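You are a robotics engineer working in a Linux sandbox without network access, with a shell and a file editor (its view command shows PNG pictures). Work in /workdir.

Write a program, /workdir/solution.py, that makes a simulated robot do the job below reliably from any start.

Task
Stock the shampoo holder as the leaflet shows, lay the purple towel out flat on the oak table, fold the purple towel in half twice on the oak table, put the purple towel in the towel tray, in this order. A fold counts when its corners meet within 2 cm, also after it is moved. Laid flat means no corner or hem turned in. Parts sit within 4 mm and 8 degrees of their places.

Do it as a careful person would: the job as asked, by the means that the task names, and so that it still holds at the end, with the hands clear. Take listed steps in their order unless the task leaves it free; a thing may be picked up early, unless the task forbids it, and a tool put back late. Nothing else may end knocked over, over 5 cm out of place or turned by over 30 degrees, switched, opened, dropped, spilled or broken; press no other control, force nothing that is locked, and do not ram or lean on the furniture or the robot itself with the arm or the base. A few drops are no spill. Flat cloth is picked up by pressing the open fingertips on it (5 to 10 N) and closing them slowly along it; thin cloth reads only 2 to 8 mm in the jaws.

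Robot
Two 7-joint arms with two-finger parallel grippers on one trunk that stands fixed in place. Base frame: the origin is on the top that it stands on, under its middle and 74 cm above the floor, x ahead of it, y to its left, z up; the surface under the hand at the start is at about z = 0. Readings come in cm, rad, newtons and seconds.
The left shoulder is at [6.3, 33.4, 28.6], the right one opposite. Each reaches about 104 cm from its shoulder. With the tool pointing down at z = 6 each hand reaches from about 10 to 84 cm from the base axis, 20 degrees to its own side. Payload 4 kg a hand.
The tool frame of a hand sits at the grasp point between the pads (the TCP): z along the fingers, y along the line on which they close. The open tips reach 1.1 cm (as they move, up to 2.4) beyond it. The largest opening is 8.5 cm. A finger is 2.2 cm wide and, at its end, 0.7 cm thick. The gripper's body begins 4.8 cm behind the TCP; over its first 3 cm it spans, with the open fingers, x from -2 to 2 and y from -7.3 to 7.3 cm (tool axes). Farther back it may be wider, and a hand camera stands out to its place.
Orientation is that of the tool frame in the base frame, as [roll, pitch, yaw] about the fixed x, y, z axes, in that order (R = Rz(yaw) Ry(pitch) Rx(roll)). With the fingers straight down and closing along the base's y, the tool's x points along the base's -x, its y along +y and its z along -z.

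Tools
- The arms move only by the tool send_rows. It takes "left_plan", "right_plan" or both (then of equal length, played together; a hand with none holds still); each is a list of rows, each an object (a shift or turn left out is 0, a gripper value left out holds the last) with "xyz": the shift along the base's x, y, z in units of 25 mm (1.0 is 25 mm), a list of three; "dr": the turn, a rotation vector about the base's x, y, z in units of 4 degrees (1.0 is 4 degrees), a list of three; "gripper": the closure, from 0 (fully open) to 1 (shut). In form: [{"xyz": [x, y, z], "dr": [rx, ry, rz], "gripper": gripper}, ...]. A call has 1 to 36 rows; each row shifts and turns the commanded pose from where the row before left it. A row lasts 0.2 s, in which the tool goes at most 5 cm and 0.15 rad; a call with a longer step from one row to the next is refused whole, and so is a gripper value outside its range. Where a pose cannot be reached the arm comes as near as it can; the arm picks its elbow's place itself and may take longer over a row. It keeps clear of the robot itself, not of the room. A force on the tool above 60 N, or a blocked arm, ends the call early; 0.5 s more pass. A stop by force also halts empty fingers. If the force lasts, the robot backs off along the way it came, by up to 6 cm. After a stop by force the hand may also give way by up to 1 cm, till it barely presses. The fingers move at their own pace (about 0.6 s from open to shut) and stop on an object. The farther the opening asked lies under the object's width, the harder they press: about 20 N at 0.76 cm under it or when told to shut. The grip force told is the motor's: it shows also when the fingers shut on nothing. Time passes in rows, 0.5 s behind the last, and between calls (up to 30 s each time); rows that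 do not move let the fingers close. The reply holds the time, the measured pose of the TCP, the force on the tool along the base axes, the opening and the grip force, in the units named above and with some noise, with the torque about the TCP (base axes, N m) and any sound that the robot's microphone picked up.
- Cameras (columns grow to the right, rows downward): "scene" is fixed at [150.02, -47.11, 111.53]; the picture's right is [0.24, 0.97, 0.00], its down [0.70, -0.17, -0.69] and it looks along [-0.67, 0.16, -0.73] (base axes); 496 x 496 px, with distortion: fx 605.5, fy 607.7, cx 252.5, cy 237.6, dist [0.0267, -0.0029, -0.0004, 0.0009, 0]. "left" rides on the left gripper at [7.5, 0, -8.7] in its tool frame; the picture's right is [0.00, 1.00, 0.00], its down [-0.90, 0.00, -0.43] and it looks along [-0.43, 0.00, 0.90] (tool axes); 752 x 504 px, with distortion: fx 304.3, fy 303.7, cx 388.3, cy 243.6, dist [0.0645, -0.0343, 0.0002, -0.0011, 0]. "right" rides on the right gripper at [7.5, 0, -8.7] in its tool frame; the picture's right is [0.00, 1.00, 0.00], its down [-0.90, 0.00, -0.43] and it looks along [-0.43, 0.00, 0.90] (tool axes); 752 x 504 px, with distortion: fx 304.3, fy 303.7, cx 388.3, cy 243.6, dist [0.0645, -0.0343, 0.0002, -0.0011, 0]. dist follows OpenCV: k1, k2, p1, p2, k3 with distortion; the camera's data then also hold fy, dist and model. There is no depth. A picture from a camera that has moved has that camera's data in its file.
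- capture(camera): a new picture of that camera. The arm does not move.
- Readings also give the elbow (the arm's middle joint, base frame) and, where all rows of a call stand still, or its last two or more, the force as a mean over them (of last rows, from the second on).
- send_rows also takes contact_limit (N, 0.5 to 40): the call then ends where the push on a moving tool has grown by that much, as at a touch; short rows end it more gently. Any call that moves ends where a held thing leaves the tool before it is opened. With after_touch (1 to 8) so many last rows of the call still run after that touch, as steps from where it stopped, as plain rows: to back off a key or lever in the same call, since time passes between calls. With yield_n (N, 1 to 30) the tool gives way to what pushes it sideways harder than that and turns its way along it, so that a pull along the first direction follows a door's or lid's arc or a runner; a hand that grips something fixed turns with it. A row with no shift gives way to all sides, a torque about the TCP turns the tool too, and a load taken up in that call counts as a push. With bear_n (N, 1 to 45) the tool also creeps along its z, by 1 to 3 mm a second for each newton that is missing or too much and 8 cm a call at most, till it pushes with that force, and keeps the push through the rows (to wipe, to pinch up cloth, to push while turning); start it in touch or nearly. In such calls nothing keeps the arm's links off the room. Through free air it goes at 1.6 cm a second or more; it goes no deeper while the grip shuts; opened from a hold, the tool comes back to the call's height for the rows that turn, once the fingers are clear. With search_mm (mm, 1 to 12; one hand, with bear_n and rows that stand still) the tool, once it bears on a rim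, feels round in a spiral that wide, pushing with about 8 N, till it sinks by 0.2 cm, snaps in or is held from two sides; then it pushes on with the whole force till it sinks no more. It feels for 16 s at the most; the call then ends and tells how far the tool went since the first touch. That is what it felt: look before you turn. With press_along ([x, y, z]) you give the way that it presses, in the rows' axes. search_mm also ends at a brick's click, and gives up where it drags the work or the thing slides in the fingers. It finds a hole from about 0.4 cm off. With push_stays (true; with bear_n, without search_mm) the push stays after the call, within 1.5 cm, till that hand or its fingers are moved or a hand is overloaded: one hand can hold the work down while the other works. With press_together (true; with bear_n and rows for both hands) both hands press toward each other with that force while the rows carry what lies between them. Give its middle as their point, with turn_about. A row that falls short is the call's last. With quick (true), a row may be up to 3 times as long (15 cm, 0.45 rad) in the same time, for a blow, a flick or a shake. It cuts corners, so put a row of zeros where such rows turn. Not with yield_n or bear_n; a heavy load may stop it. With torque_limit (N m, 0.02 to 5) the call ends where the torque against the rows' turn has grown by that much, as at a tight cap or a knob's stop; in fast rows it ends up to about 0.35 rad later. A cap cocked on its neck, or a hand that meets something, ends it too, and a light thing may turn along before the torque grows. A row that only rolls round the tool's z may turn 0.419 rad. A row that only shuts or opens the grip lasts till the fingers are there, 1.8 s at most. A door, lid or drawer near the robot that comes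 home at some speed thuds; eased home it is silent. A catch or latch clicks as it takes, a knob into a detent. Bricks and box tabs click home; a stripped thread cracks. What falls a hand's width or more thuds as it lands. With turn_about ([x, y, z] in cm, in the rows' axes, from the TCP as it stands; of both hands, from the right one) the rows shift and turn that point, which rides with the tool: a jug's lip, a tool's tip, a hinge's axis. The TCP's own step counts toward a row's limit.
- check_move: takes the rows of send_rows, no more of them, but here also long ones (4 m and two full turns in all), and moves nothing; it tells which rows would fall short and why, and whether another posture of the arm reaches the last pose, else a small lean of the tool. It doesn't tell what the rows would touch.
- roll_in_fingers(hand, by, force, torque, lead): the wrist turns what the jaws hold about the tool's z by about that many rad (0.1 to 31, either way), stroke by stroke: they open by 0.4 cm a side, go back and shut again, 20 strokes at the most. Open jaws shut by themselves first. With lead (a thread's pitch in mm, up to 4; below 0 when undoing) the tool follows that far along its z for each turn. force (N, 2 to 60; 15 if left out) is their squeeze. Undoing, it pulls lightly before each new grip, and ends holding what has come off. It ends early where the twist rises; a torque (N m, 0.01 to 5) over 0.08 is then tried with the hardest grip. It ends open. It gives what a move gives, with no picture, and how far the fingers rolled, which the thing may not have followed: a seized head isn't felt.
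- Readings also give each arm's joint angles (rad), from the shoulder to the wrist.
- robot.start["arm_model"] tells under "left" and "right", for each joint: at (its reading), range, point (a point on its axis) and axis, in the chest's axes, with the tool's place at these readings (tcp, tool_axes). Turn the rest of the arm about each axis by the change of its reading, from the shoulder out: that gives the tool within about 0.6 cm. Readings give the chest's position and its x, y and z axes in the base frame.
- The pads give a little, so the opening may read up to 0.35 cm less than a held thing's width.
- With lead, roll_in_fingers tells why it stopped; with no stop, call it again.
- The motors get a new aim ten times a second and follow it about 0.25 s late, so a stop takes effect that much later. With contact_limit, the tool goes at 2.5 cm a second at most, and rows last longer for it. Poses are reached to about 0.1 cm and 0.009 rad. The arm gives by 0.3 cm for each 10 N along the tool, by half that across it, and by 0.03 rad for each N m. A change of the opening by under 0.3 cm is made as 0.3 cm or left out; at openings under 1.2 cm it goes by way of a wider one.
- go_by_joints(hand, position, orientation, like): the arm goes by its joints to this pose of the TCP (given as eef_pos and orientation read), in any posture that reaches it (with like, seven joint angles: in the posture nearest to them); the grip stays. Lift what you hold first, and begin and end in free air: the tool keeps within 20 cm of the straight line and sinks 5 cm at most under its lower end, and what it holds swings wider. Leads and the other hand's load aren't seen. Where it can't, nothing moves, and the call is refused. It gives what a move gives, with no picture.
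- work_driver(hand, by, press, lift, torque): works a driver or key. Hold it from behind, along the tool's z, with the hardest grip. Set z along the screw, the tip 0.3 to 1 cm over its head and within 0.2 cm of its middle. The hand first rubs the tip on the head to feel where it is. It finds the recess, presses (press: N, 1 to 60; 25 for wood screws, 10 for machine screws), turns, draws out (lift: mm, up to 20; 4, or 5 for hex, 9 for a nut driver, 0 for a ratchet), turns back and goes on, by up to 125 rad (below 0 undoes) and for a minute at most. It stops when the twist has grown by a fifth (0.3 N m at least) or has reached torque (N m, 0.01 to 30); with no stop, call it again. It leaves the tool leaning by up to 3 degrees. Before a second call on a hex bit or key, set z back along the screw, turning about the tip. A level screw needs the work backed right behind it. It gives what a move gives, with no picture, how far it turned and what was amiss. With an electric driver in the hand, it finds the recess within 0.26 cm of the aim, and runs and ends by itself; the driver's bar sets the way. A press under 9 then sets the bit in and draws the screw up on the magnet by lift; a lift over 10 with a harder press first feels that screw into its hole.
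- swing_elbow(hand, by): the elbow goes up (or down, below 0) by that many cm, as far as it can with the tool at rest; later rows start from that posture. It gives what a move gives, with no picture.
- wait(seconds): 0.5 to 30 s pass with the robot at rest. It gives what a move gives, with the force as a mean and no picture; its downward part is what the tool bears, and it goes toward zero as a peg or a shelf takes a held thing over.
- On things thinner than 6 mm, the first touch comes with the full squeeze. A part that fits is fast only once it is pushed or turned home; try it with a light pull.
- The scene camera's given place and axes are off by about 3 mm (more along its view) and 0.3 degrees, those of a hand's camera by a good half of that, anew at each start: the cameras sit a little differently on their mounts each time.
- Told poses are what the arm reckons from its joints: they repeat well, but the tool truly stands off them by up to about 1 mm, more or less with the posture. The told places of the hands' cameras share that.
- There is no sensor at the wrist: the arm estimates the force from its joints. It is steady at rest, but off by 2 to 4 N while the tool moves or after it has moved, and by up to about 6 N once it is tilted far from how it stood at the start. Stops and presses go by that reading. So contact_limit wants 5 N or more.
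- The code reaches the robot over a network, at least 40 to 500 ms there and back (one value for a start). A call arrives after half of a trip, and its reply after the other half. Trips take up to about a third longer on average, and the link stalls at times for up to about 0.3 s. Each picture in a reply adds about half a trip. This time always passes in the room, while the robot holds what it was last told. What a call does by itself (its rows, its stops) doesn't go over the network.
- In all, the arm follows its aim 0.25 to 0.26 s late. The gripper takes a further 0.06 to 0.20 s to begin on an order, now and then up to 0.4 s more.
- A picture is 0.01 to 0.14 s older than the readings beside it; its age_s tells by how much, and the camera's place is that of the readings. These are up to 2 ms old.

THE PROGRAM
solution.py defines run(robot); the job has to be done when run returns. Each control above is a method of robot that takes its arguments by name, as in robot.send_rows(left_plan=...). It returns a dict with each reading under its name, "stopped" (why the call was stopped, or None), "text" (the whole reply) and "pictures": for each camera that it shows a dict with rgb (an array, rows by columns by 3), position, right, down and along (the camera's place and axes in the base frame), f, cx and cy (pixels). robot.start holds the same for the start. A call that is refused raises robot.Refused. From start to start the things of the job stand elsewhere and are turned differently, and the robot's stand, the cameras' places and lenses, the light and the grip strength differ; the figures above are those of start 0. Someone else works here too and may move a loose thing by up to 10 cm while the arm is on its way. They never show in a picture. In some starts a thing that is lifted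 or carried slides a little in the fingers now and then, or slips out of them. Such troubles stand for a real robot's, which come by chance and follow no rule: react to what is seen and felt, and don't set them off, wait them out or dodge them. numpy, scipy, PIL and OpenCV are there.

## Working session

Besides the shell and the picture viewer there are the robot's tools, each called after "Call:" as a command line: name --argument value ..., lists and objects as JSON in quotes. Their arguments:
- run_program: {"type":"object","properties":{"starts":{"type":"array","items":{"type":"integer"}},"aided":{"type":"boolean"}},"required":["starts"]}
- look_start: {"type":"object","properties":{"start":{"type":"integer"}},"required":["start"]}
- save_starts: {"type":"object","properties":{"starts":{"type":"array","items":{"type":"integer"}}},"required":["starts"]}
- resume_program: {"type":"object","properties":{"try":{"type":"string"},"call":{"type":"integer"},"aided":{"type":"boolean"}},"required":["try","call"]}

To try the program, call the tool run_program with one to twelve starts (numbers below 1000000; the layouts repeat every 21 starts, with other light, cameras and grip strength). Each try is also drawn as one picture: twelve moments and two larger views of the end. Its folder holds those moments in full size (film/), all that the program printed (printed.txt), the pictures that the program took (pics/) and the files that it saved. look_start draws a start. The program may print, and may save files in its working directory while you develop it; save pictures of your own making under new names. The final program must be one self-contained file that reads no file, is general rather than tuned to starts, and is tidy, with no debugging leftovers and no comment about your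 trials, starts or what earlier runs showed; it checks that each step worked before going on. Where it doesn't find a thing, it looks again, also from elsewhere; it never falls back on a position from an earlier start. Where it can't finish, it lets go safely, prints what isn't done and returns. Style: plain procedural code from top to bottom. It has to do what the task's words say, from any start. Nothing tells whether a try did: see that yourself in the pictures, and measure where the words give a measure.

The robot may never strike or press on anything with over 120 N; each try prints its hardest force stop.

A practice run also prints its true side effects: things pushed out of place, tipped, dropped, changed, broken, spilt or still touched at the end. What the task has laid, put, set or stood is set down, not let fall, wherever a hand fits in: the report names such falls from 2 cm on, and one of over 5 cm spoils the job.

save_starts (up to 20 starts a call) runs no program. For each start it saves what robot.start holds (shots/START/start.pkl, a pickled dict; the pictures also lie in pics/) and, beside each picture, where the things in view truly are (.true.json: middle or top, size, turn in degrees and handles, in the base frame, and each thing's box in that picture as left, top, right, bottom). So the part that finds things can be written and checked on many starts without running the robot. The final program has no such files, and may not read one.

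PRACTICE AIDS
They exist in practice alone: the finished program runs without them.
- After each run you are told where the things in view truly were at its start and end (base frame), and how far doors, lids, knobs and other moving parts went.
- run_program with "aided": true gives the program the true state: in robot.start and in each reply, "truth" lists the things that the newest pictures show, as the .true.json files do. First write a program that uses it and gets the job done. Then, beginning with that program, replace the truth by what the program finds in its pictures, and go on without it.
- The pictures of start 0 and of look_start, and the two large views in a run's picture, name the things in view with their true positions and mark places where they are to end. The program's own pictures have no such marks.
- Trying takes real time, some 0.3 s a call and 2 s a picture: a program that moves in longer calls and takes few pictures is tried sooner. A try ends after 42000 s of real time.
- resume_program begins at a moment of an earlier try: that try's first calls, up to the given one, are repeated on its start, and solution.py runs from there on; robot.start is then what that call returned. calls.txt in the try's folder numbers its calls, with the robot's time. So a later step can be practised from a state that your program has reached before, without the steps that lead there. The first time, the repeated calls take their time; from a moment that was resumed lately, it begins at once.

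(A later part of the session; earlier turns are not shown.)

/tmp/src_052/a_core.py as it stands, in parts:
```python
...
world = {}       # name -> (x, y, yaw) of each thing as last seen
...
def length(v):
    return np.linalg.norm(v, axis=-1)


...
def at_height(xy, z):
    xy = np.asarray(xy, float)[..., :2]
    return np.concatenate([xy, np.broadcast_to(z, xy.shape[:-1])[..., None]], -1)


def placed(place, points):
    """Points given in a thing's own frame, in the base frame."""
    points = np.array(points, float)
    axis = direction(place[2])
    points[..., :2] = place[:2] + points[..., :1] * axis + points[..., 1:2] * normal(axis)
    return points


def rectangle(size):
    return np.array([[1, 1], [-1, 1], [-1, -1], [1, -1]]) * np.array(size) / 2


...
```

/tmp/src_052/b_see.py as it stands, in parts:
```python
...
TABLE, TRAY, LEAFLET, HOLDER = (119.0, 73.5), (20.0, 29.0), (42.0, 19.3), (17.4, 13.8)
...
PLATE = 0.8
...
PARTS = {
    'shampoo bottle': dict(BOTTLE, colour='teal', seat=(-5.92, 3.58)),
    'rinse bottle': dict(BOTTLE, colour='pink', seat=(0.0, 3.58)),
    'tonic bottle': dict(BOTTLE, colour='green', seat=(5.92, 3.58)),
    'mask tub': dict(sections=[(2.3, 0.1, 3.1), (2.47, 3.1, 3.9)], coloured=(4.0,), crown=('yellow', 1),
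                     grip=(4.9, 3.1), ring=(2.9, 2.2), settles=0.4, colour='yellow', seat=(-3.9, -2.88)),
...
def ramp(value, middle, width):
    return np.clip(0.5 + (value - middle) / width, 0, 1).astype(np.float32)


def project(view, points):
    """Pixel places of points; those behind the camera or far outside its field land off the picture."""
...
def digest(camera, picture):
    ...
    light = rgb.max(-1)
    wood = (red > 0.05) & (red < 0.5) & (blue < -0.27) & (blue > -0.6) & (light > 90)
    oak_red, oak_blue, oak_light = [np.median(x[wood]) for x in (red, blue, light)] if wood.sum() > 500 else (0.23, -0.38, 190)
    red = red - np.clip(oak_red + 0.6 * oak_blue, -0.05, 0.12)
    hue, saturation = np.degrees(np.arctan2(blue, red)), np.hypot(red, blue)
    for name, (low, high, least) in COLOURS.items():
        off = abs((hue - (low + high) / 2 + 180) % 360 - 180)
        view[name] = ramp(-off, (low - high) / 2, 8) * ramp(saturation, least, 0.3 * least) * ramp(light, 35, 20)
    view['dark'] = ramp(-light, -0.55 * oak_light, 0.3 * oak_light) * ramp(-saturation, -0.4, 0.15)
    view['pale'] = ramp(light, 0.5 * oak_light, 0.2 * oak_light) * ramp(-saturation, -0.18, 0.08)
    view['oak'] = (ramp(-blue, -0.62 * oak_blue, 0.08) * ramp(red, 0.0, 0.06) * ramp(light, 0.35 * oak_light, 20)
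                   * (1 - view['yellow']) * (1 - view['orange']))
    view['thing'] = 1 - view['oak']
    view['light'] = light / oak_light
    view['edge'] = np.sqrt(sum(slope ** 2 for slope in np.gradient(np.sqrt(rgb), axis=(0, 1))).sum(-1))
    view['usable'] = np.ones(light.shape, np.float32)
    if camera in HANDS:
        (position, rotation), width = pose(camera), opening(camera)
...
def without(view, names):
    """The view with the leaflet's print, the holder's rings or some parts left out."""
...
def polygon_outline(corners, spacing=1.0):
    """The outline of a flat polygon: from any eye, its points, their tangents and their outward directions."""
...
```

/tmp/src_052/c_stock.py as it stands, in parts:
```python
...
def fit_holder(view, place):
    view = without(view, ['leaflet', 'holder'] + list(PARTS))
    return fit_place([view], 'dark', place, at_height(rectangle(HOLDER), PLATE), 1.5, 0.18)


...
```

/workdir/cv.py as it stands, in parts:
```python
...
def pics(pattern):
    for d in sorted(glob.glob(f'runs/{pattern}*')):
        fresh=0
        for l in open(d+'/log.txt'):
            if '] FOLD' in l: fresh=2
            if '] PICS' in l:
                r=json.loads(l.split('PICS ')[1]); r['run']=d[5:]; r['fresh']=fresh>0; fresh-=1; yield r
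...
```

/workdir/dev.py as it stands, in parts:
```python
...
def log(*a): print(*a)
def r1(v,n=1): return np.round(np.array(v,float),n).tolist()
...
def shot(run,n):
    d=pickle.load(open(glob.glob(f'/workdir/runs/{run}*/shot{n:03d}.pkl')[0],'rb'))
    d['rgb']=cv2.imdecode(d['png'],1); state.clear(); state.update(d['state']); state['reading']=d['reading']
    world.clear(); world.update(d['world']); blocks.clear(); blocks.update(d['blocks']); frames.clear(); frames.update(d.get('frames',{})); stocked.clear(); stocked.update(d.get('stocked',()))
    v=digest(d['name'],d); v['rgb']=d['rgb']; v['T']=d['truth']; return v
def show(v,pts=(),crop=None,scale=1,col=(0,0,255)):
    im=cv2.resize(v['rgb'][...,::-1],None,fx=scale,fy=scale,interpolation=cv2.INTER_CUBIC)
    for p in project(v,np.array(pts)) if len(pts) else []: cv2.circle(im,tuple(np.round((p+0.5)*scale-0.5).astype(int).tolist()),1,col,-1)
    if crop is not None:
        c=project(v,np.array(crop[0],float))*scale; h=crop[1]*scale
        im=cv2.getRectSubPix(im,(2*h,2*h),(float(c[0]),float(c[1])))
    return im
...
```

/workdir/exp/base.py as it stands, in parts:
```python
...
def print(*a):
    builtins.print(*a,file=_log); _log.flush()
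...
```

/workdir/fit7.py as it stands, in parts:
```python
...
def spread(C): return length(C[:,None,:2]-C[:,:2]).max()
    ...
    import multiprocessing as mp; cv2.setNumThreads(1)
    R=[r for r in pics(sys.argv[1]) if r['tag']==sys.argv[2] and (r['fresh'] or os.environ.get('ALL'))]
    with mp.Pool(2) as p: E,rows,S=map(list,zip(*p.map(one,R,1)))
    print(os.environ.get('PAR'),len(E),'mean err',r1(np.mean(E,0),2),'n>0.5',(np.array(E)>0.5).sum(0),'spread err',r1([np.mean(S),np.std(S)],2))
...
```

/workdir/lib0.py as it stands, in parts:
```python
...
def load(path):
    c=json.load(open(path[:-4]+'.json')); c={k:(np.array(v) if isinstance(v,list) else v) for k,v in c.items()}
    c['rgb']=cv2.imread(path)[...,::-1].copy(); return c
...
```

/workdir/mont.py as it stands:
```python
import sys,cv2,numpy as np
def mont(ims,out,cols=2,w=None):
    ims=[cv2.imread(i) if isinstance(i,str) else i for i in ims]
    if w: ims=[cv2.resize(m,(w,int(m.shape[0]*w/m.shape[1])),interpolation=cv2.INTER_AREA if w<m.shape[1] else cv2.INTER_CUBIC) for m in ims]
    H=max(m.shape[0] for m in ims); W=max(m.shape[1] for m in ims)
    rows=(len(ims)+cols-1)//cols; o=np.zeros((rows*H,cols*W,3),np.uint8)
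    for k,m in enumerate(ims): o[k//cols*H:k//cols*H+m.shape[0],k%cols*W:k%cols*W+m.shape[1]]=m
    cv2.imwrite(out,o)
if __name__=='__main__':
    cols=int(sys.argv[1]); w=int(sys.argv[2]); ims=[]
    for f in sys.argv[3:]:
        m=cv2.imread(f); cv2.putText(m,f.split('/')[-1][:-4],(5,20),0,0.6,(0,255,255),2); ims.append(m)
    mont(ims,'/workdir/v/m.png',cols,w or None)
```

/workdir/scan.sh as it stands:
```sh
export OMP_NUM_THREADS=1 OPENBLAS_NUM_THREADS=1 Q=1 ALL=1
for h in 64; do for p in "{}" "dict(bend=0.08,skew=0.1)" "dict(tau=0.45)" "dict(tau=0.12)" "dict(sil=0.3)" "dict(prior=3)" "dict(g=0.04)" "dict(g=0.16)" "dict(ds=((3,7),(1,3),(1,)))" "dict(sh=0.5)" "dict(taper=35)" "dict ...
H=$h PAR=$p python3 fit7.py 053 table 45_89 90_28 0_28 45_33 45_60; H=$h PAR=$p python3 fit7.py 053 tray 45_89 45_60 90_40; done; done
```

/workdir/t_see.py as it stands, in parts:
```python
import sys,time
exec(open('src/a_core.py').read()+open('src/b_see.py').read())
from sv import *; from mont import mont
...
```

```bash
cd /workdir; sleep 420; cat scan.txt; grep -v "^\[[0-9]*\]    shot" runs/026_start82/log.txt | head -70 | cut -c1-220
```

```text
{} 22 mean err [1.06, 0.74, 0.59, 0.22] n>0.5 [10  9  5  3] spread err [-0.41, 0.86]
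{} 17 mean err [0.85, 0.63, 0.64, 1.48] n>0.5 [9 6 5 8] spread err [-0.88, 1.21]
dict(bend=0.08,skew=0.1) 22 mean err [0.91, 0.66, 0.5, 0.56] n>0.5 [9 7 3 3] spread err [-0.28, 0.68]
dict(bend=0.08,skew=0.1) 17 mean err [0.56, 0.98, 0.57, 0.97] n>0.5 [6 6 7 8] spread err [-0.89, 1.52]
dict(tau=0.45) 22 mean err [1.06, 0.67, 0.92, 0.63] n>0.5 [10  9  9  4] spread err [-0.28, 0.68]
[53] scores [0.95, 0.76, 0.95]
[53] plan shampoo bottle right True [0.3, 5.0, 5.0] [-0.3, 0.5]
[62] holder [60.05, -21.32, 3.08] 0.64 [60.0, -21.3, 1.5] 177.0
[75]    elbow [-2.5, 9.8, 1.9] [-0.9, 4.9, 0.4] 1.9
[81]    elbow [-0.5, 11.9, 4.2] [0.1, 4.4, 0.5] 2.1
[81] calib right [60.16, -21.42, 0.12, -0.16, -0.12] 0.078
[81] label [3.42, 0.9]
[83] holder [60.11, -21.38, 3.09] 0.68 [60.0, -21.3, 1.5] 177.0
[83] check []
[85] nadir [75.99, -16.24, 0.0] 0.96 [[76.0, -16.2, 5.8], ('tilt', 0), ('foot_top_z', [0.0, 11.5])]
[85] plan shampoo bottle right True [0.3, 5.0, 5.0] [-0.3, 0.5]
[90] pre [0.11, -0.04, 0.0] 0.87 [[76.0, -16.2, 5.8], ('tilt', 0), ('foot_top_z', [0.0, 11.5])]
[96] grip 3.69 ([0.36, -0.08, 2.18], [[76.0, -16.3, 5.8], ('tilt', 0), ('foot_top_z', [0.0, 11.5])])
[112]    elbow [-2.2, -13.5, 4.0] [-0.1, -5.2, 0.6] 2.3
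[115] slide [0.07, 0.04, 0.03] [-1.69, -1.83]
[115] hover ([0.46, 0.08, 2.18], [[65.7, -25.3, 10.8], ('tilt', 0), ('foot_top_z', [5.0, 16.6])]) [0.44, 0.01, 2.37] [65.82, -25.29, 0.8] [65.72, -25.18]
[121]    > 60 stopped in row 16 (right hand): the force on the tool changed by as much as was asked; the commanded pose now lies on the row's line, as far along as the tool got
[121] down [65.78, -25.23, 0.81] [0.4, 1.2, -0.9] ([0.37, 0.01, 2.19], [[65.8, -25.2, 6.6], ('tilt', 0), ('foot_top_z', [0.8, 12.3])])
[124] left [[65.7, -25.3, 6.6], ('tilt', 0), ('foot_top_z', [0.8, 12.3])] [65.72, -25.18]
[124] plan rinse bottle right True [-0.15, 5.0, 5.0] [-3.4, -3.1]
[126] holder [60.11, -21.5, 3.09] 0.59 [60.0, -21.3, 1.5] 177.0
[126] check [(0.04, 0.96)]
[129] nadir [74.39, -27.22, 0.0] 1.0 [[74.4, -27.1, 5.8], ('tilt', 0), ('foot_top_z', [0.0, 11.5])]
[129] plan rinse bottle right True [-0.15, 5.0, 5.0] [-3.4, -3.1]
[132] pre [0.32, -0.11, 0.0] 0.93 [[74.4, -27.1, 5.8], ('tilt', 0), ('foot_top_z', [0.0, 11.5])]
[138] grip 3.69 ([-0.19, 0.04, 2.1], [[74.4, -27.2, 5.8], ('tilt', 0), ('foot_top_z', [0.0, 11.5])])
[146] slide [0.02, 0.0, -0.01] [-1.85, -1.86]
[146] hover ([-0.19, -0.03, 2.12], [[59.9, -25.1, 10.8], ('tilt', 0), ('foot_top_z', [5.0, 16.5])]) [-0.22, 0.0, 2.29] [59.91, -25.07, 0.8] [59.81, -24.88]
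[152]    > 80 stopped in row 16 (right hand): the force on the tool changed by as much as was asked; the commanded pose now lies on the row's line, as far along as the tool got
[152] down [59.85, -25.05, 0.8] [-0.1, -0.5, -2.8] ([-0.27, 0.07, 2.08], [[59.8, -25.1, 6.6], ('tilt', 0), ('foot_top_z', [0.8, 12.3])])
[155] left [[59.8, -25.0, 6.6], ('tilt', 0), ('foot_top_z', [0.8, 12.3])] [59.81, -24.88]
[155] plan tonic bottle right True [-0.15, 4.63, 5.0] [-2.6, -3.1]
[157] holder [60.19, -21.38, 3.08] 0.62 [60.0, -21.3, 1.5] 177.0
[157] check [(0.3, 1.0), (0.11, 0.96)]
[160] nadir [67.98, 0.16, 0.0] 1.0 [[67.9, 0.2, 5.8], ('tilt', 0), ('foot_top_z', [0.0, 11.5])]
[160] plan tonic bottle right True [-0.15, 4.52, 5.0] [-2.6, -3.1]
[162] pre [-0.14, -0.08, 0.0] 0.87 [[67.9, 0.2, 5.8], ('tilt', 0), ('foot_top_z', [0.0, 11.5])]
[169] grip 3.69 ([-0.2, -0.02, 2.17], [[67.9, 0.2, 5.8], ('tilt', 0), ('foot_top_z', [0.0, 11.5])])
[177] slide [0.02, 0.0, 0.01] [-1.84, -1.84]
[177] hover ([-0.24, 0.0, 2.16], [[54.0, -24.6, 10.7], ('tilt', 0), ('foot_top_z', [5.0, 16.5])]) [-0.18, -0.0, 2.38] [54.07, -24.61, 0.8] [53.9, -24.57]
[181]    > 100 stopped in row 7 (right hand): the force on the tool changed by as much as was asked; the commanded pose now lies on the row's line, as far along as the tool got
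[181] down [54.03, -24.57, 2.77] [-0.1, -0.2, -2.0] ([-0.18, 0.03, 2.25], [[54.0, -24.6, 8.5], ('tilt', 0), ('foot_top_z', [2.8, 14.3])])
[184]    > 102 the right tool went since the first touch: [-0.07, 0.02, -1.97]
[184]    > 102 stopped in row 3 (right hand): it sank and bears again, or is held from two sides; the commanded pose is now the measured one
[184] SEARCH [54.04, -24.55, 0.77] [-0.4, 1.4, -1.4] ([-0.2, 0.05, 2.15], [[53.9, -24.6, 6.6], ('tilt', 0), ('foot_top_z', [0.8, 12.3])])
[188] left [[53.9, -24.6, 6.6], ('tilt', 0), ('foot_top_z', [0.8, 12.3])] [53.9, -24.57]
[188] plan mask tub right True [-0.0, 5.0, 3.11] [0.5, -1.3]
[190] holder [60.23, -21.39, 3.09] 0.41 [60.0, -21.3, 1.5] 177.0
[195] holder [61.8, -23.32, 1.52] 0.29 [60.0, -21.3, 1.5] 177.0
[199] holder [61.81, -23.32, 1.52] 0.28 [60.0, -21.3, 1.5] 177.0
[205] holder [61.79, -23.33, 1.52] 0.25 [60.0, -21.3, 1.5] 177.0
[208] TROUBLE the holder was not found
[214] plan mask tub right True [-0.0, 5.0, 3.11] [0.5, -3.1]
[219] holder [61.81, -23.29, 1.52] 0.31 [60.0, -21.3, 1.5] 177.0
[224] holder [61.79, -23.28, 1.51] 0.29 [60.0, -21.3, 1.5] 177.0
[228] holder [61.77, -23.28, 1.52] 0.31 [60.0, -21.3, 1.5] 177.0
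[233] holder [61.8, -23.29, 1.52] 0.31 [60.0, -21.3, 1.5] 177.0
[235] TROUBLE the holder was not found
[240] plan mask tub right True [-0.0, 5.0, 3.11] [0.5, -3.1]
[245] holder [61.82, -23.29, 1.52] 0.32 [60.0, -21.3, 1.5] 177.0
[249] holder [61.8, -23.29, 1.52] 0.32 [60.0, -21.3, 1.5] 177.0
[254] holder [60.22, -21.4, -0.06] 0.31 [60.0, -21.3, 1.5] 177.0
[259] holder [61.77, -23.28, 1.52] 0.32 [60.0, -21.3, 1.5] 177.0
[261] TROUBLE the holder was not found
[266] plan mask tub right True [-0.0, 5.0, 3.11] [0.5, -3.1]
[271] holder [61.78, -23.26, 1.52] 0.32 [60.0, -21.3, 1.5] 177.0
[276] holder [61.82, -23.27, 1.52] 0.3 [60.0, -21.3, 1.5] 177.0
[282] holder [61.76, -23.25, 1.51] 0.29 [60.0, -21.3, 1.5] 177.0
[287] holder [61.79, -23.27, 1.52] 0.31 [60.0, -21.3, 1.5] 177.0
[290] TROUBLE the holder was not found
```

```bash
cd /workdir; pkill -f scan.sh; pkill -f fit7.py; grep -n "shot" runs/026_start82/log.txt | sed -n '22,32p'; cat dev.py | head -40; grep -h "^\[[0-9]*\] holder" runs/02[3-6]*/log.txt | awk -F']' '{print $3}' | awk '{printf "%.1f\n",$1}' | sort | uniq -c
```

```text
42:[126]    shot 22 right call 65
45:[129]    shot 23 right call 67
48:[132]    shot 24 right call 69
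51:[138]    shot 25 right call 73
52:[146]    shot 26 right call 77
59:[157]    shot 27 right call 85
62:[160]    shot 28 right call 87
65:[162]    shot 29 right call 89
68:[169]    shot 30 right call 93
69:[177]    shot 31 right call 97
79:[190]    shot 32 right call 107
import pickle,glob,sys,time
import os
_src=''.join(open('/workdir/src/'+f).read() for f in sorted(os.listdir('/workdir/src')) if f[0] in 'abcde' and f.endswith('.py'))
exec(_src)
from mont import mont
def log(*a): print(*a)
def r1(v,n=1): return np.round(np.array(v,float),n).tolist()
TN={'shampoo bottle':'small shampoo bottle','rinse bottle':'small rinse bottle','tonic bottle':'scalp tonic bottle','mask tub':'small mask tub','scalp brush':'scalp brush'}
def shot(run,n):
    d=pickle.load(open(glob.glob(f'/workdir/runs/{run}*/shot{n:03d}.pkl')[0],'rb'))
    d['rgb']=cv2.imdecode(d['png'],1); state.clear(); state.update(d['state']); state['reading']=d['reading']
    world.clear(); world.update(d['world']); blocks.clear(); blocks.update(d['blocks']); frames.clear(); frames.update(d.get('frames',{})); stocked.clear(); stocked.update(d.get('stocked',()))
    v=digest(d['name'],d); v['rgb']=d['rgb']; v['T']=d['truth']; return v
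def show(v,pts=(),crop=None,scale=1,col=(0,0,255)):
    im=cv2.resize(v['rgb'][...,::-1],None,fx=scale,fy=scale,interpolation=cv2.INTER_CUBIC)
    for p in project(v,np.array(pts)) if len(pts) else []: cv2.circle(im,tuple(np.round((p+0.5)*scale-0.5).astype(int).tolist()),1,col,-1)
    if crop is not None:
        c=project(v,np.array(crop[0],float))*scale; h=crop[1]*scale
        im=cv2.getRectSubPix(im,(2*h,2*h),(float(c[0]),float(c[1])))
    return im
exec('V = '+open('/workdir/src/z_dev.py').read().split('\nV = ')[1])
def tt(): return None
      1 0.2
     33 0.3
      1 0.4
      2 0.5
      5 0.6
     54 0.7
    109 0.8
     19 0.9
```

```bash
cd /workdir; cat > t_h.py <<'EOF'
from dev import *
v=shot('026_start82',32); w=without(v,['leaflet','holder']+list(PARTS)); pts=placed(world['holder'],polygon_outline(at_height(rectangle(HOLDER),PLATE),0.5)(None)[0])
a=show(v,pts,(at_height(world['holder'],0.8),150),2)
def lay(x): vv=dict(v,rgb=np.repeat((x*255).astype(np.uint8)[...,None],3,2)); return show(vv,pts,(at_height(world['holder'],0.8),150),2)
cv2.imwrite('v/m.png',np.hstack([a,lay(v['dark']*(0.5+0.5*w['usable']))]))
c=project(v,at_height(world['holder'],0.8)).astype(int); print(v['rgb'][c[1],c[0]-140:c[0]+140:8])
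EOF
python3 t_h.py
```

```text
[[109  82  64]
 [110  82  64]
 [110  83  64]
 [107  82  65]
 [108  83  66]
 [110  86  68]
 [105  83  65]
 [ 95  76  60]
 [ 68  57  50]
 [129 131 138]
 [ 35  37  42]
 [ 35  36  42]
 [ 34  35  40]
 [ 30  32  37]
 [ 29  31  36]
 [ 29  29  34]
 [ 30  30  36]
 [ 26  28  32]
 [ 24  25  29]
 [ 20  21  24]
 [ 13   6  11]
 [123  65  84]
 [157  79 110]
 [163 165 173]
 [195 203 214]
 [195 204 213]
 [195 204 212]
 [195 204 214]
 [194 203 213]
 [137 134 134]
 [ 88  71  56]
 [ 91  72  55]
 [ 95  76  58]
 [ 97  76  58]
 [100  77  60]]
```

View /workdir/v/m.png

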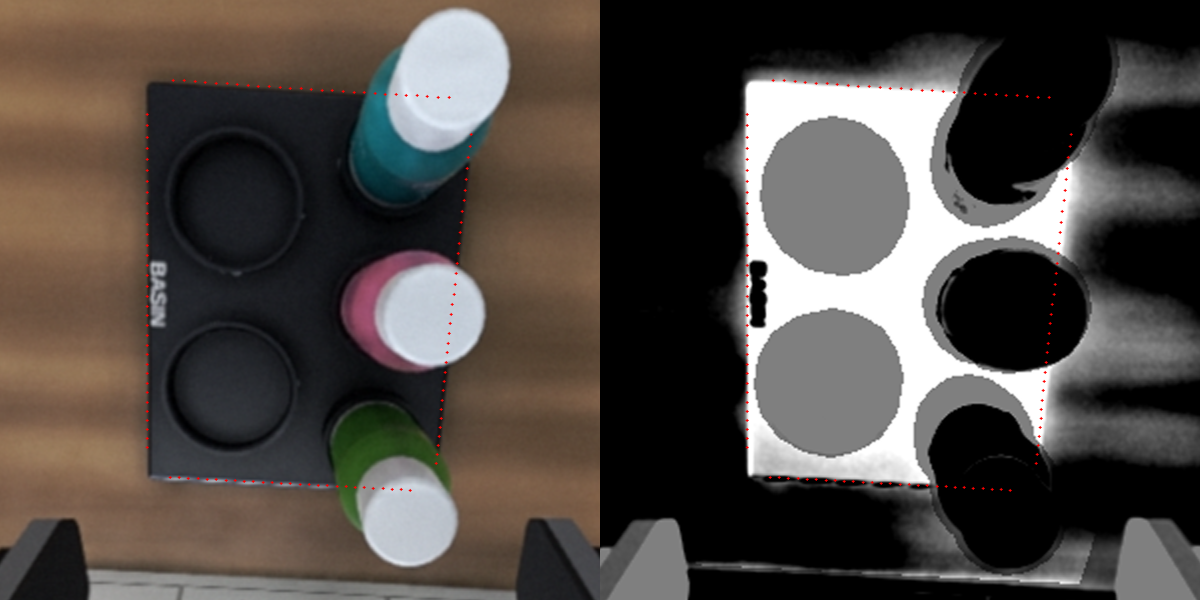

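```bash
cd /workdir; python3 - <<'EOF'
s=open('src/b_see.py').read()
s=s.replace("""    view['dark'] = ramp(-light, -0.55 * oak_light, 0.3 * oak_light) * ramp(-saturation, -0.4, 0.15)
""","""    view['dark'] = ramp(-light, -0.55 * oak_light, 0.3 * oak_light) * ramp(-saturation, -0.4, 0.15) * ramp(blue, DK[0] * oak_blue, DK[1])
""")
open('src/b_see.py','w').write(s)
EOF
cat > t_h.py <<'EOF'
import dev
from dev import *
import re
cases=[]
for d in sorted(glob.glob('runs/02[3-6]*')):
    last=None; n=0
    for l in open(d+'/log.txt'):
        if '   shot' in l: last=int(l.split()[2])
        m=re.match(r'\[\d+\] holder \[.*?\] ([\d.]+) ',l)
        if m and n<7: cases.append((d[5:],last)); n+=1
for DK in ((5,0.1),(0.5,0.15),(0.35,0.15),(0.25,0.15),(0.15,0.2)):
    dev.DK=DK; R=[]
    for r,n in cases:
        v=shot(r,n); t=v['T'].get('shampoo holder')
        if not t or not t.get('centre'): continue
        tp=np.array([*t['centre'][:2],np.radians(t['yaw'])])
        p,q=fit_holder(v,tp+(0.3,-0.3,0.02)); bad=max(fit_holder(v,tp+o)[1] for o in ((1.8,-2,1.57),(3,2,0.5)))
        R.append((q,length(p[:2]-tp[:2]),bad))
    R=np.array(R); print(DK,len(R),'q',r1(np.percentile(R[:,0],[0,3,10,50]),2),'err',r1(np.percentile(R[:,1],[50,90,100]),2),'bad',r1(np.percentile(R[:,2],[50,90,100]),2),flush=True)
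EOF
timeout 570 python3 t_h.py
```

```text
(5, 0.1) 146 q [0.41, 0.63, 0.7, 0.79] err [0.12, 0.22, 0.43] bad [0.41, 0.77, 0.87]
(0.5, 0.15) 146 q [0.57, 0.64, 0.72, 0.8] err [0.11, 0.19, 0.43] bad [0.42, 0.6, 0.86]
(0.35, 0.15) 146 q [0.44, 0.56, 0.63, 0.76] err [0.12, 0.21, 0.86] bad [0.41, 0.5, 0.88]
(0.25, 0.15) 146 q [0.39, 0.46, 0.53, 0.69] err [0.12, 0.21, 0.86] bad [0.4, 0.47, 0.88]
(0.15, 0.2) 146 q [0.28, 0.3, 0.38, 0.58] err [0.12, 0.21, 0.86] bad [0.33, 0.46, 0.85]
```

```bash
cd /workdir; sed -i "s/ramp(blue, DK\[0\] \* oak_blue, DK\[1\])/ramp(blue, 0.5 * oak_blue, 0.15)/" src/b_see.py
python3 - <<'EOF'
for f in ('fit6.py','fit7.py'):
    s=open(f).read()
    import re
    s=re.sub(r"np.array\(r\['corner'\]\)-[\d.]+\*W\[0\]-[\d.]+\*W\[1\]","np.array(r['corner'])-PAR.get('cu',1.0)*W[0]-0.6*W[1]",s)
    s=s.replace("""    R=[r for r in pics(sys.argv[1]) if r['tag']==sys.argv[2] and (r['fresh'] or os.environ.get('ALL'))]
""","""    R=[r for r in pics(sys.argv[1]) if r['tag']==sys.argv[2] and sum(k in r['shots'] for k in sys.argv[3:])>=2]
    R=[r for r in R if spread(np.array(pickle.load(open(f"runs/{r['run']}/shot{max(r['shots'].values()):03d}.pkl",'rb'))['truth']['purple towel']['own_corners']))<3.05]
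""")
    open(f,'w').write(s)
EOF
cat > scan.sh <<'EOF'
export OMP_NUM_THREADS=1 OPENBLAS_NUM_THREADS=1 Q=1
t() { echo -n "$1 $2 "; H=$2 PAR=$3 python3 $1 053 table 45_89 90_28 0_28 45_33 45_60; echo -n "      "; H=$2 PAR=$3 python3 $1 053 tray 45_89 45_60 90_40; }
t fit6.py 56 "dict(bend=0.03,skew=0.1,sh=0.7)"
t fit7.py 56 "dict(bend=0.03,skew=0.1,sh=0.7)"
t fit7.py 56 "dict(bend=0.15,skew=0.1,sh=0.7)"
t fit7.py 56 "dict(bend=0.15,skew=0.1,sh=0.7,taper=35)"
t fit7.py 56 "dict(bend=0.15,skew=0.1,sh=0.7,sil=0.35)"
EOF
nohup bash scan.sh > scan.txt 2>&1 &
grep -h -A14 "TROUBLE the .* is no longer\|TROUBLE the scalp brush is not in" runs/026*/log.txt | grep -v "   shot\|elbow" | cut -c1-230 | head -70
```

```text
[304] TROUBLE the scalp brush is no longer where it was [[56.8, -3.7, 2.4], ('tilt', 0), ('foot_top_z', [0.0, 4.7])]
[318] search scalp brush 1.32 [57.1, -3.4, 2.2] [56.82, -3.65, 0.21] [-0.02, -0.03, 1.0] centre [56.8, -3.7, 2.4] [[56.8, -3.7, 2.4], ('tilt', 0), ('foot_top_z', [0.0, 4.7])]
[318] plan scalp brush right True [-0.15, 5.0, 3.31] [1.3, -4.5]
[325] holder [52.06, -43.33, 0.31] 0.74 [52.1, -43.3, 1.5] 18.0
[325] check [(0.21, 1.0), (0.21, 0.98), (0.19, 0.86), (0.09, 0.99)]
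[328] nadir [56.91, -3.62, 0.0] 0.8 [[56.8, -3.7, 2.4], ('tilt', 0), ('foot_top_z', [0.0, 4.7])]
[328] plan scalp brush right True [-0.0, 5.0, 3.39] [0.0, 1.6]
--
[185] TROUBLE the mask tub is no longer where it was [[66.2, -27.3, 2.1], ('tilt', 0), ('foot_top_z', [0.0, 4.2])]
[200] search mask tub 1.06 [66.1, -27.3, 3.6] [66.12, -27.55, 0.23] [-0.01, 0.07, 1.0] centre [66.1, -27.4, 2.2] [[66.2, -27.3, 2.1], ('tilt', 0), ('foot_top_z', [0.0, 4.2])]
[200] plan mask tub right True [-0.15, 5.0, 3.04] [0.8, -1.8]
[206] holder [46.02, -39.57, -0.72] 0.79 [46.1, -39.5, 1.5] -41.0
[206] check [(0.08, 1.0), (0.17, 0.99), (0.19, 0.98)]
[210] nadir [66.1, -27.32, 0.0] 1.0 [[66.2, -27.3, 2.1], ('tilt', 0), ('foot_top_z', [0.0, 4.2])]
[210] plan mask tub right True [-0.45, 5.0, 2.91] [1.6, -1.6]
```

```bash
cd /workdir; grep -l "left the tool" runs/0[12]*/log.txt; for f in $(grep -l "left the tool" runs/02[0-6]*/log.txt); do echo == $f; grep -v "   shot\|elbow" $f | grep -B2 -A9 -m1 "left the tool" | cut -c1-260; done 2>/dev/null | head -90; cat exp/s3.py
```

```text
runs/021_start60/log.txt
runs/023_start71/log.txt
runs/023_start72/log.txt
runs/024_start74/log.txt
runs/026_start84/log.txt
runs/027_start114/log.txt
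runs/028_start134/log.txt
runs/028_start145/log.txt
== runs/021_start60/log.txt
[188] down ([-0.21, -0.04, 2.71], 6.0, [[76.1, -32.7, 2.4], ('tilt', 0), ('foot_top_z', [0.0, 4.7])])
[190] grip 21.4 ([-0.2, -0.03, 2.68], 2.96, [[76.1, -32.7, 2.4], ('tilt', 0), ('foot_top_z', [0.0, 4.7])])
[192]    > 131 stopped in row 3 (right hand): the held thing left the tool; the commanded pose is now the measured one
[197] hover SLID [61.39, -50.86] ([-17.12, -8.39, 3.39], 2.24, [[73.6, -37.0, 2.4], ('tilt', 0), ('foot_top_z', [0.0, 4.7])]) [61.59, -50.74]
[201] down 0.2 [0.8, 0.9, 0.2] ([-16.61, -8.08, 0.39], 2.24, [[73.6, -37.0, 2.4], ('tilt', 0), ('foot_top_z', [0.0, 4.7])])
[203] left [[73.6, -37.0, 2.4], ('tilt', 0), ('foot_top_z', [0.0, 4.7])] [61.59, -50.74]
== runs/023_start71/log.txt
[158] grip 3.64 ([-0.11, -0.0, 2.22], [[72.7, -47.5, 5.8], ('tilt', 0), ('foot_top_z', [0.0, 11.5])])
[163]    > 103 heard: thud
[163]    > 103 stopped in row 13 (right hand): the held thing left the tool; the commanded pose is now the measured one
[163] TROUBLE the right hand did not arrive [[77.8, -43.2, 1.9], ('tilt', 90), ('foot_top_z', [-0.2, 4.0])]
[170] search rinse bottle 1.26 [77.2, -43.2, 2.4] [71.97, -42.82, 1.82] [1.0, -0.07, 0.01] centre [77.6, -43.2, 1.9] [[77.8, -43.2, 1.9], ('tilt', 90), ('foot_top_z', [-0.2, 4.0])]
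[170] plan rinse bottle right False [-1.5, -116.16, 1.32] [-3.2, -2.6]
[178] holder [49.63, -29.71, -1.38] 0.83 [49.5, -29.7, 1.5] -79.0
[178] check [(0.14, 0.93)]
[178] plan rinse bottle right False [-1.5, -116.16, 1.32] [-3.2, -2.6]
[178] plan rinse bottle right False [-1.5, -116.16, 2.4] [-3.2, -3.7]
[178] plan rinse bottle right False [-1.5, -116.16, 2.19] [-3.2, -3.4]
[178] plan rinse bottle right False [-1.5, -116.16, 1.94] [-3.2, -3.9]
== runs/023_start72/log.txt
[227] grip 4.88 ([0.75, 0.01, 2.77], [[58.5, -4.3, 2.9], ('tilt', 0), ('foot_top_z', [0.8, 5.0])])
[236]    > 147 the right forearm leant on something, up to 6 N
[236]    > 147 stopped in row 14 (right hand): the held thing left the tool; the commanded pose is now the measured one
[236] TROUBLE the right hand did not arrive [[71.7, -8.8, 35.1], ('tilt', 51), ('foot_top_z', [31.4, 38.9])]
[237]    > 148 the right forearm leant on something, up to 6 N
[238]    > 149 the right forearm leant on something, up to 5 N
[292] Traceback (most recent call last):
  File "solution.py", line 1063, in stock_holder
    stock_part(hand, name)
    ~~~~~~~~~~^^^^^^^^^^^^
  File "solution.py", line 1002, in stock_part
    now = bring_part(hand, name, held, view, target, put)
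== runs/024_start74/log.txt
[450] pairs [(0.96, [56.4, 34.1], [44.6, -6.3]), (0.49, [66.8, 31.3], [44.6, -6.3])] -22.8
[457] pinch right [45.0, -4.5] [0.97, -0.24] tilt -0.0 shift -0.55 1.0
[465]    > 240 stopped in row 10 (right hand): the held thing left the tool; the commanded pose is now the measured one
[465]    shut False 0.1 0.0 [-0.5, -1.7, -1.5]
[465] TROUBLE the towel is not in the fingers
[473] towel [62.66, 9.87, 1.3] [44.02, 25.86] area 0.684 1 T [[54.0, 25.7, 0.9], [56.0, 34.1, 0.6], [44.5, -6.3, 0.3], [68.7, -14.2, 2.0]] open 0.69 top 3.3
[473] sizes [[42.63, 16.42], [25.14, 1.41]] 0.68 tray -50.25
[473] STAGE -1
[473] tips [(0.56, [66.8, 31.4]), (0.82, [56.3, 34.1]), (0.82, [44.8, -6.4]), (0.56, [69.3, -14.8])]
[473] pairs [(0.93, [56.3, 34.1], [44.8, -6.4]), (0.46, [66.8, 31.4], [44.8, -6.4])] -22.1
[480] pinch right [45.3, -4.7] [0.95, -0.32] tilt -0.0 shift -0.5 1.0
[488]    shut True 0.1 0.0 [-0.8, -0.1, -0.3]
== runs/026_start84/log.txt
[150] pre [0.03, 0.15, 0.0] 0.78 [[71.3, -24.8, 5.8], ('tilt', 0), ('foot_top_z', [0.0, 11.5])]
[156] grip 3.63 ([0.04, 0.09, 2.1], [[71.2, -24.7, 5.8], ('tilt', 0), ('foot_top_z', [0.0, 11.5])])
[161]    > 94 stopped in row 14 (right hand): the held thing left the tool; the commanded pose is now the measured one
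[161] TROUBLE the right hand did not arrive [[56.0, -29.6, 1.9], ('tilt', 90), ('foot_top_z', [-0.3, 4.1])]
[173] search tonic bottle 1.17 [57.0, -29.7, 2.6] [61.31, -30.52, 1.94] [-0.99, 0.17, -0.0] centre [55.8, -29.6, 1.9] [[56.0, -29.6, 1.9], ('tilt', 90), ('foot_top_z', [-0.3, 4.1])]
[173] plan tonic bottle right True [-0.75, 3.02, 5.0] [-0.2, 1.6]
[180] holder [52.07, -43.35, 0.31] 0.72 [52.1, -43.3, 1.5] 18.0
[180] check [(0.2, 1.0), (0.2, 0.98)]
[180] plan tonic bottle right True [-1.35, 2.33, 4.77] [-0.2, -1.8]
[192] pre [-0.04, 0.01, 0.0] 0.96 [[56.0, -29.6, 1.9], ('tilt', 90), ('foot_top_z', [-0.3, 4.1])]
[198] grip 3.59 ([-1.35, -0.01, 1.49], [[56.0, -29.6, 1.9], ('tilt', 90), ('foot_top_z', [-0.3, 4.1])])
[206] slide [-0.32, -0.09, 0.1] [-0.97, -1.46]
INJECT = True
_play = play
def play(paths, widths=None, **options):
    import inspect
    hand = next(iter(paths))
    fr = inspect.stack()[1].frame
    if INJECT and fr.f_code.co_name == 'travel' and fr.f_locals.get('load') is not None:
        name = fr.f_locals['ignore'][0]
        if name not in state.setdefault('dropped', set()) and rng.random() < 0.45:
            state['dropped'].add(name)
            P, R = paths[hand]; n = max(1, int(len(P) * rng.uniform(0.4, 1.15)))
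            w = PARTS[name]['grip'][0]
            ws = np.where(np.arange(len(P)) >= n - 2, w + 0.8, w - 0.9)
            _play({hand: (P[:n], R[:n])}, ws[:n]); set_opening([hand], w + 0.9)
            log('INJECT drop', name, n, len(P), r1(pose(hand)[0]), rel(hand, name))
            return False
    return _play(paths, widths, **options)
def run(robot):
    global rng
    state.update(robot=robot, reading=robot.start, setbacks=0, aided=bool(robot.start.get('truth')))
    rng = np.random.default_rng(int(abs(robot.start['left_eef_pos'][0]) * 1000 + robot.start['pictures']['scene']['rgb'].sum() % 1000))
    for t in robot.start.get('truth') or []: TRUTH[t['name']] = t
    try:
        for h in HANDS: straighten(h, overhead(h, *SURVEY[0]))
        survey()
        stock_holder()
        log('DONE')
    except Exception: log(traceback.format_exc())
```

```bash
cd /workdir; f=runs/026_start84/log.txt; grep -v "   shot\|elbow" $f | grep -A40 -m1 "\[198\] grip" | cut -c1-260; for f in runs/026*/log.txt; do echo $f $(grep -c INJECT $f) $(grep -c DONE $f) $(tail -1 $f | cut -c1-100); done; cat scan.txt
```

```text
[198] grip 3.59 ([-1.35, -0.01, 1.49], [[56.0, -29.6, 1.9], ('tilt', 90), ('foot_top_z', [-0.3, 4.1])])
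[206] slide [-0.32, -0.09, 0.1] [-0.97, -1.46]
[206] hover ([-1.45, -0.16, 1.65], [[65.9, -31.9, 10.3], ('tilt', 1), ('foot_top_z', [4.5, 16.1])]) [-1.45, 0.01, 1.42] [66.0, -32.0, 0.0] [56.62, -38.07]
[211]    > 125 stopped in row 18 (right hand): the force on the tool changed by as much as was asked; the commanded pose now lies on the row's line, as far along as the tool got
[211] down [65.92, -31.89, 0.22] [-0.3, 1.2, -0.7] ([-1.43, -0.08, 1.6], [[65.9, -31.7, 5.8], ('tilt', 2), ('foot_top_z', [0.0, 11.6])])
[214] left [[65.8, -32.0, 5.8], ('tilt', 0), ('foot_top_z', [0.0, 11.5])] [56.62, -38.07]
[226] search tonic bottle 0.92 [65.6, -32.0, 3.4] [65.41, -31.77, 0.2] [0.04, -0.02, 1.0] centre [65.6, -31.9, 5.8] [[65.8, -32.0, 5.8], ('tilt', 0), ('foot_top_z', [0.0, 11.5])]
[226] plan tonic bottle right True [-0.6, 5.0, 4.12] [1.6, 0.8]
[234] holder [52.12, -43.43, 0.31] 0.75 [52.1, -43.3, 1.5] 18.0
[234] check [(0.19, 1.0), (0.19, 0.98)]
[237] nadir [65.79, -32.06, 0.0] 1.0 [[65.8, -32.0, 5.8], ('tilt', 0), ('foot_top_z', [0.0, 11.5])]
[237] plan tonic bottle right True [-0.15, 5.0, 4.94] [0.8, 0.5]
[246] pre [-0.0, 0.12, 0.0] 0.69 [[65.8, -32.0, 5.8], ('tilt', 0), ('foot_top_z', [0.0, 11.5])]
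[252] grip 3.63 ([-0.13, 0.11, 2.24], [[65.7, -31.9, 5.8], ('tilt', 0), ('foot_top_z', [0.0, 11.5])])
[258] slide [0.04, -0.01, 0.02] [-1.9, -1.9]
[258] hover ([-0.19, 0.08, 2.23], [[56.7, -38.1, 10.8], ('tilt', 0), ('foot_top_z', [5.0, 16.5])]) [-0.12, 0.0, 2.44] [56.68, -38.23, 0.8] [56.62, -38.07]
[263]    > 157 stopped in row 16 (right hand): the force on the tool changed by as much as was asked; the commanded pose now lies on the row's line, as far along as the tool got
[263] down [56.69, -38.26, 0.78] [1.6, 0.9, -0.4] ([-0.12, 0.02, 2.22], [[56.7, -38.2, 6.6], ('tilt', 1), ('foot_top_z', [0.8, 12.3])])
[266] left [[56.7, -38.2, 6.6], ('tilt', 0), ('foot_top_z', [0.8, 12.3])] [56.62, -38.07]
[266] plan mask tub right True [0.15, 5.0, 3.04] [0.3, 1.6]
[268] holder [52.07, -43.35, 0.31] 0.75 [52.1, -43.3, 1.5] 18.0
[268] check [(0.23, 1.0), (0.2, 0.98), (0.09, 0.99)]
[270] nadir [71.64, -48.09, 0.0] 1.0 [[71.7, -48.1, 2.1], ('tilt', 0), ('foot_top_z', [0.0, 4.2])]
[270] plan mask tub right True [0.15, 5.0, 3.04] [0.3, -3.9]
[273] pre [-0.04, -0.0, 0.0] 0.92 [[71.7, -48.1, 2.1], ('tilt', 0), ('foot_top_z', [0.0, 4.2])]
[278] grip 4.81 ([0.13, 0.14, 1.89], [[71.7, -47.9, 2.1], ('tilt', 0), ('foot_top_z', [0.0, 4.2])])
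[285] slide [-0.17, 0.0, 0.09] [-1.17, -1.55]
[285] hover ([0.05, -0.02, 1.87], [[49.1, -47.1, 7.1], ('tilt', 0), ('foot_top_z', [5.0, 9.3])]) [0.26, -0.0, 2.02] [49.22, -47.27, 0.8] [49.28, -47.24]
[290]    > 177 stopped in row 16 (right hand): the force on the tool changed by as much as was asked; the commanded pose now lies on the row's line, as far along as the tool got
[290] down [49.23, -47.35, 0.77] [0.3, 0.8, 1.7] ([0.12, -0.09, 1.86], [[49.2, -47.2, 2.9], ('tilt', 0), ('foot_top_z', [0.8, 5.0])])
[292] left [[49.2, -47.2, 2.9], ('tilt', 0), ('foot_top_z', [0.8, 5.0])] [49.28, -47.24]
[292] plan scalp brush right True [-0.0, 5.0, 3.39] [1.0, 1.6]
[295] holder [52.1, -43.39, 0.31] 0.74 [52.1, -43.3, 1.5] 18.0
[295] check [(0.2, 1.0), (0.2, 0.98), (0.18, 0.92), (0.09, 0.96)]
[298] nadir [57.23, -13.69, 0.0] 0.86 [[57.2, -13.7, 2.4], ('tilt', 0), ('foot_top_z', [0.0, 4.7])]
[298] plan scalp brush right True [-0.0, 5.0, 3.39] [1.0, 1.6]
[304] pre [0.0, 0.0, 0.0] 0.0 [[56.8, -3.7, 2.4], ('tilt', 0), ('foot_top_z', [0.0, 4.7])]
[304] TROUBLE the scalp brush is no longer where it was [[56.8, -3.7, 2.4], ('tilt', 0), ('foot_top_z', [0.0, 4.7])]
[318] search scalp brush 1.32 [57.1, -3.4, 2.2] [56.82, -3.65, 0.21] [-0.02, -0.03, 1.0] centre [56.8, -3.7, 2.4] [[56.8, -3.7, 2.4], ('tilt', 0), ('foot_top_z', [0.0, 4.7])]
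[318] plan scalp brush right True [-0.15, 5.0, 3.31] [1.3, -4.5]
[325] holder [52.06, -43.33, 0.31] 0.74 [52.1, -43.3, 1.5] 18.0
runs/026_start75/log.txt 0 1 [538] DONE T [[77.2, 41.0, 1.3], [77.1, 41.2, 0.7], [68.2, 40.6, 2.5], [78.0, 42.4, 2.0]] open 0.25
runs/026_start76/log.txt 0 1 [542] DONE T [[76.6, 39.7, 1.0], [76.6, 40.8, 0.7], [76.9, 39.4, 2.7], [78.3, 39.3, 0.7]] open 0.28
runs/026_start77/log.txt 0 0
runs/026_start79/log.txt 0 0
runs/026_start80/log.txt 0 1 [520] DONE T [[13.4, 4.3, 1.8], [14.4, 5.3, 2.4], [13.9, 6.1, 0.7], [13.7, 5.1, 1.3]] open 0.26 top
runs/026_start81/log.txt 0 1 [602] DONE T [[13.9, 5.1, 1.2], [13.3, 5.1, 0.7], [14.9, 7.0, 3.2], [11.9, 4.7, 1.5]] open 0.26 top
runs/026_start82/log.txt 0 1 [843] DONE T [[83.9, 56.5, 0.8], [82.9, 56.3, 2.6], [80.9, 55.8, 0.7], [82.3, 55.2, 1.0]] open 0.27
runs/026_start84/log.txt 0 0
runs/026_start85/log.txt 0 1 [513] DONE T [[78.3, 51.6, 1.3], [77.1, 51.3, 2.9], [75.6, 50.8, 0.7], [76.3, 52.4, 1.2]] open 0.27
runs/026_start87/log.txt 0 0
runs/026_start90/log.txt 0 1 [632] DONE T [[77.5, 45.4, 0.7], [77.3, 46.5, 1.4], [78.3, 47.3, 1.6], [74.5, 46.2, 3.2]] open 0.28
runs/026_start93/log.txt 0 1 [623] DONE T [[77.9, 44.5, 2.4], [79.8, 44.5, 1.6], [78.2, 44.4, 1.2], [77.9, 45.1, 0.7]] open 0.26
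fit6.py 56 
```

```bash
cd /workdir; for f in runs/026*/log.txt; do grep -A4 INJECT $f | grep -v "   shot\|elbow" | cut -c1-250 | head -8; done | head -70; grep -h "] search" runs/026*/log.txt | cut -c1-230 | head -50
```

```text
[173] search tonic bottle 1.17 [57.0, -29.7, 2.6] [61.31, -30.52, 1.94] [-0.99, 0.17, -0.0] centre [55.8, -29.6, 1.9] [[56.0, -29.6, 1.9], ('tilt', 90), ('foot_top_z', [-0.3, 4.1])]
[226] search tonic bottle 0.92 [65.6, -32.0, 3.4] [65.41, -31.77, 0.2] [0.04, -0.02, 1.0] centre [65.6, -31.9, 5.8] [[65.8, -32.0, 5.8], ('tilt', 0), ('foot_top_z', [0.0, 11.5])]
[318] search scalp brush 1.32 [57.1, -3.4, 2.2] [56.82, -3.65, 0.21] [-0.02, -0.03, 1.0] centre [56.8, -3.7, 2.4] [[56.8, -3.7, 2.4], ('tilt', 0), ('foot_top_z', [0.0, 4.7])]
[178] search mask tub 0.41 [54.1, -41.7, 4.9] [49.93, -40.21, 4.67] [0.92, -0.36, -0.15] centre [51.7, -40.9, 4.4] [[66.2, -27.3, 2.1], ('tilt', 0), ('foot_top_z', [0.0, 4.2])]
[200] search mask tub 1.06 [66.1, -27.3, 3.6] [66.12, -27.55, 0.23] [-0.01, 0.07, 1.0] centre [66.1, -27.4, 2.2] [[66.2, -27.3, 2.1], ('tilt', 0), ('foot_top_z', [0.0, 4.2])]
```

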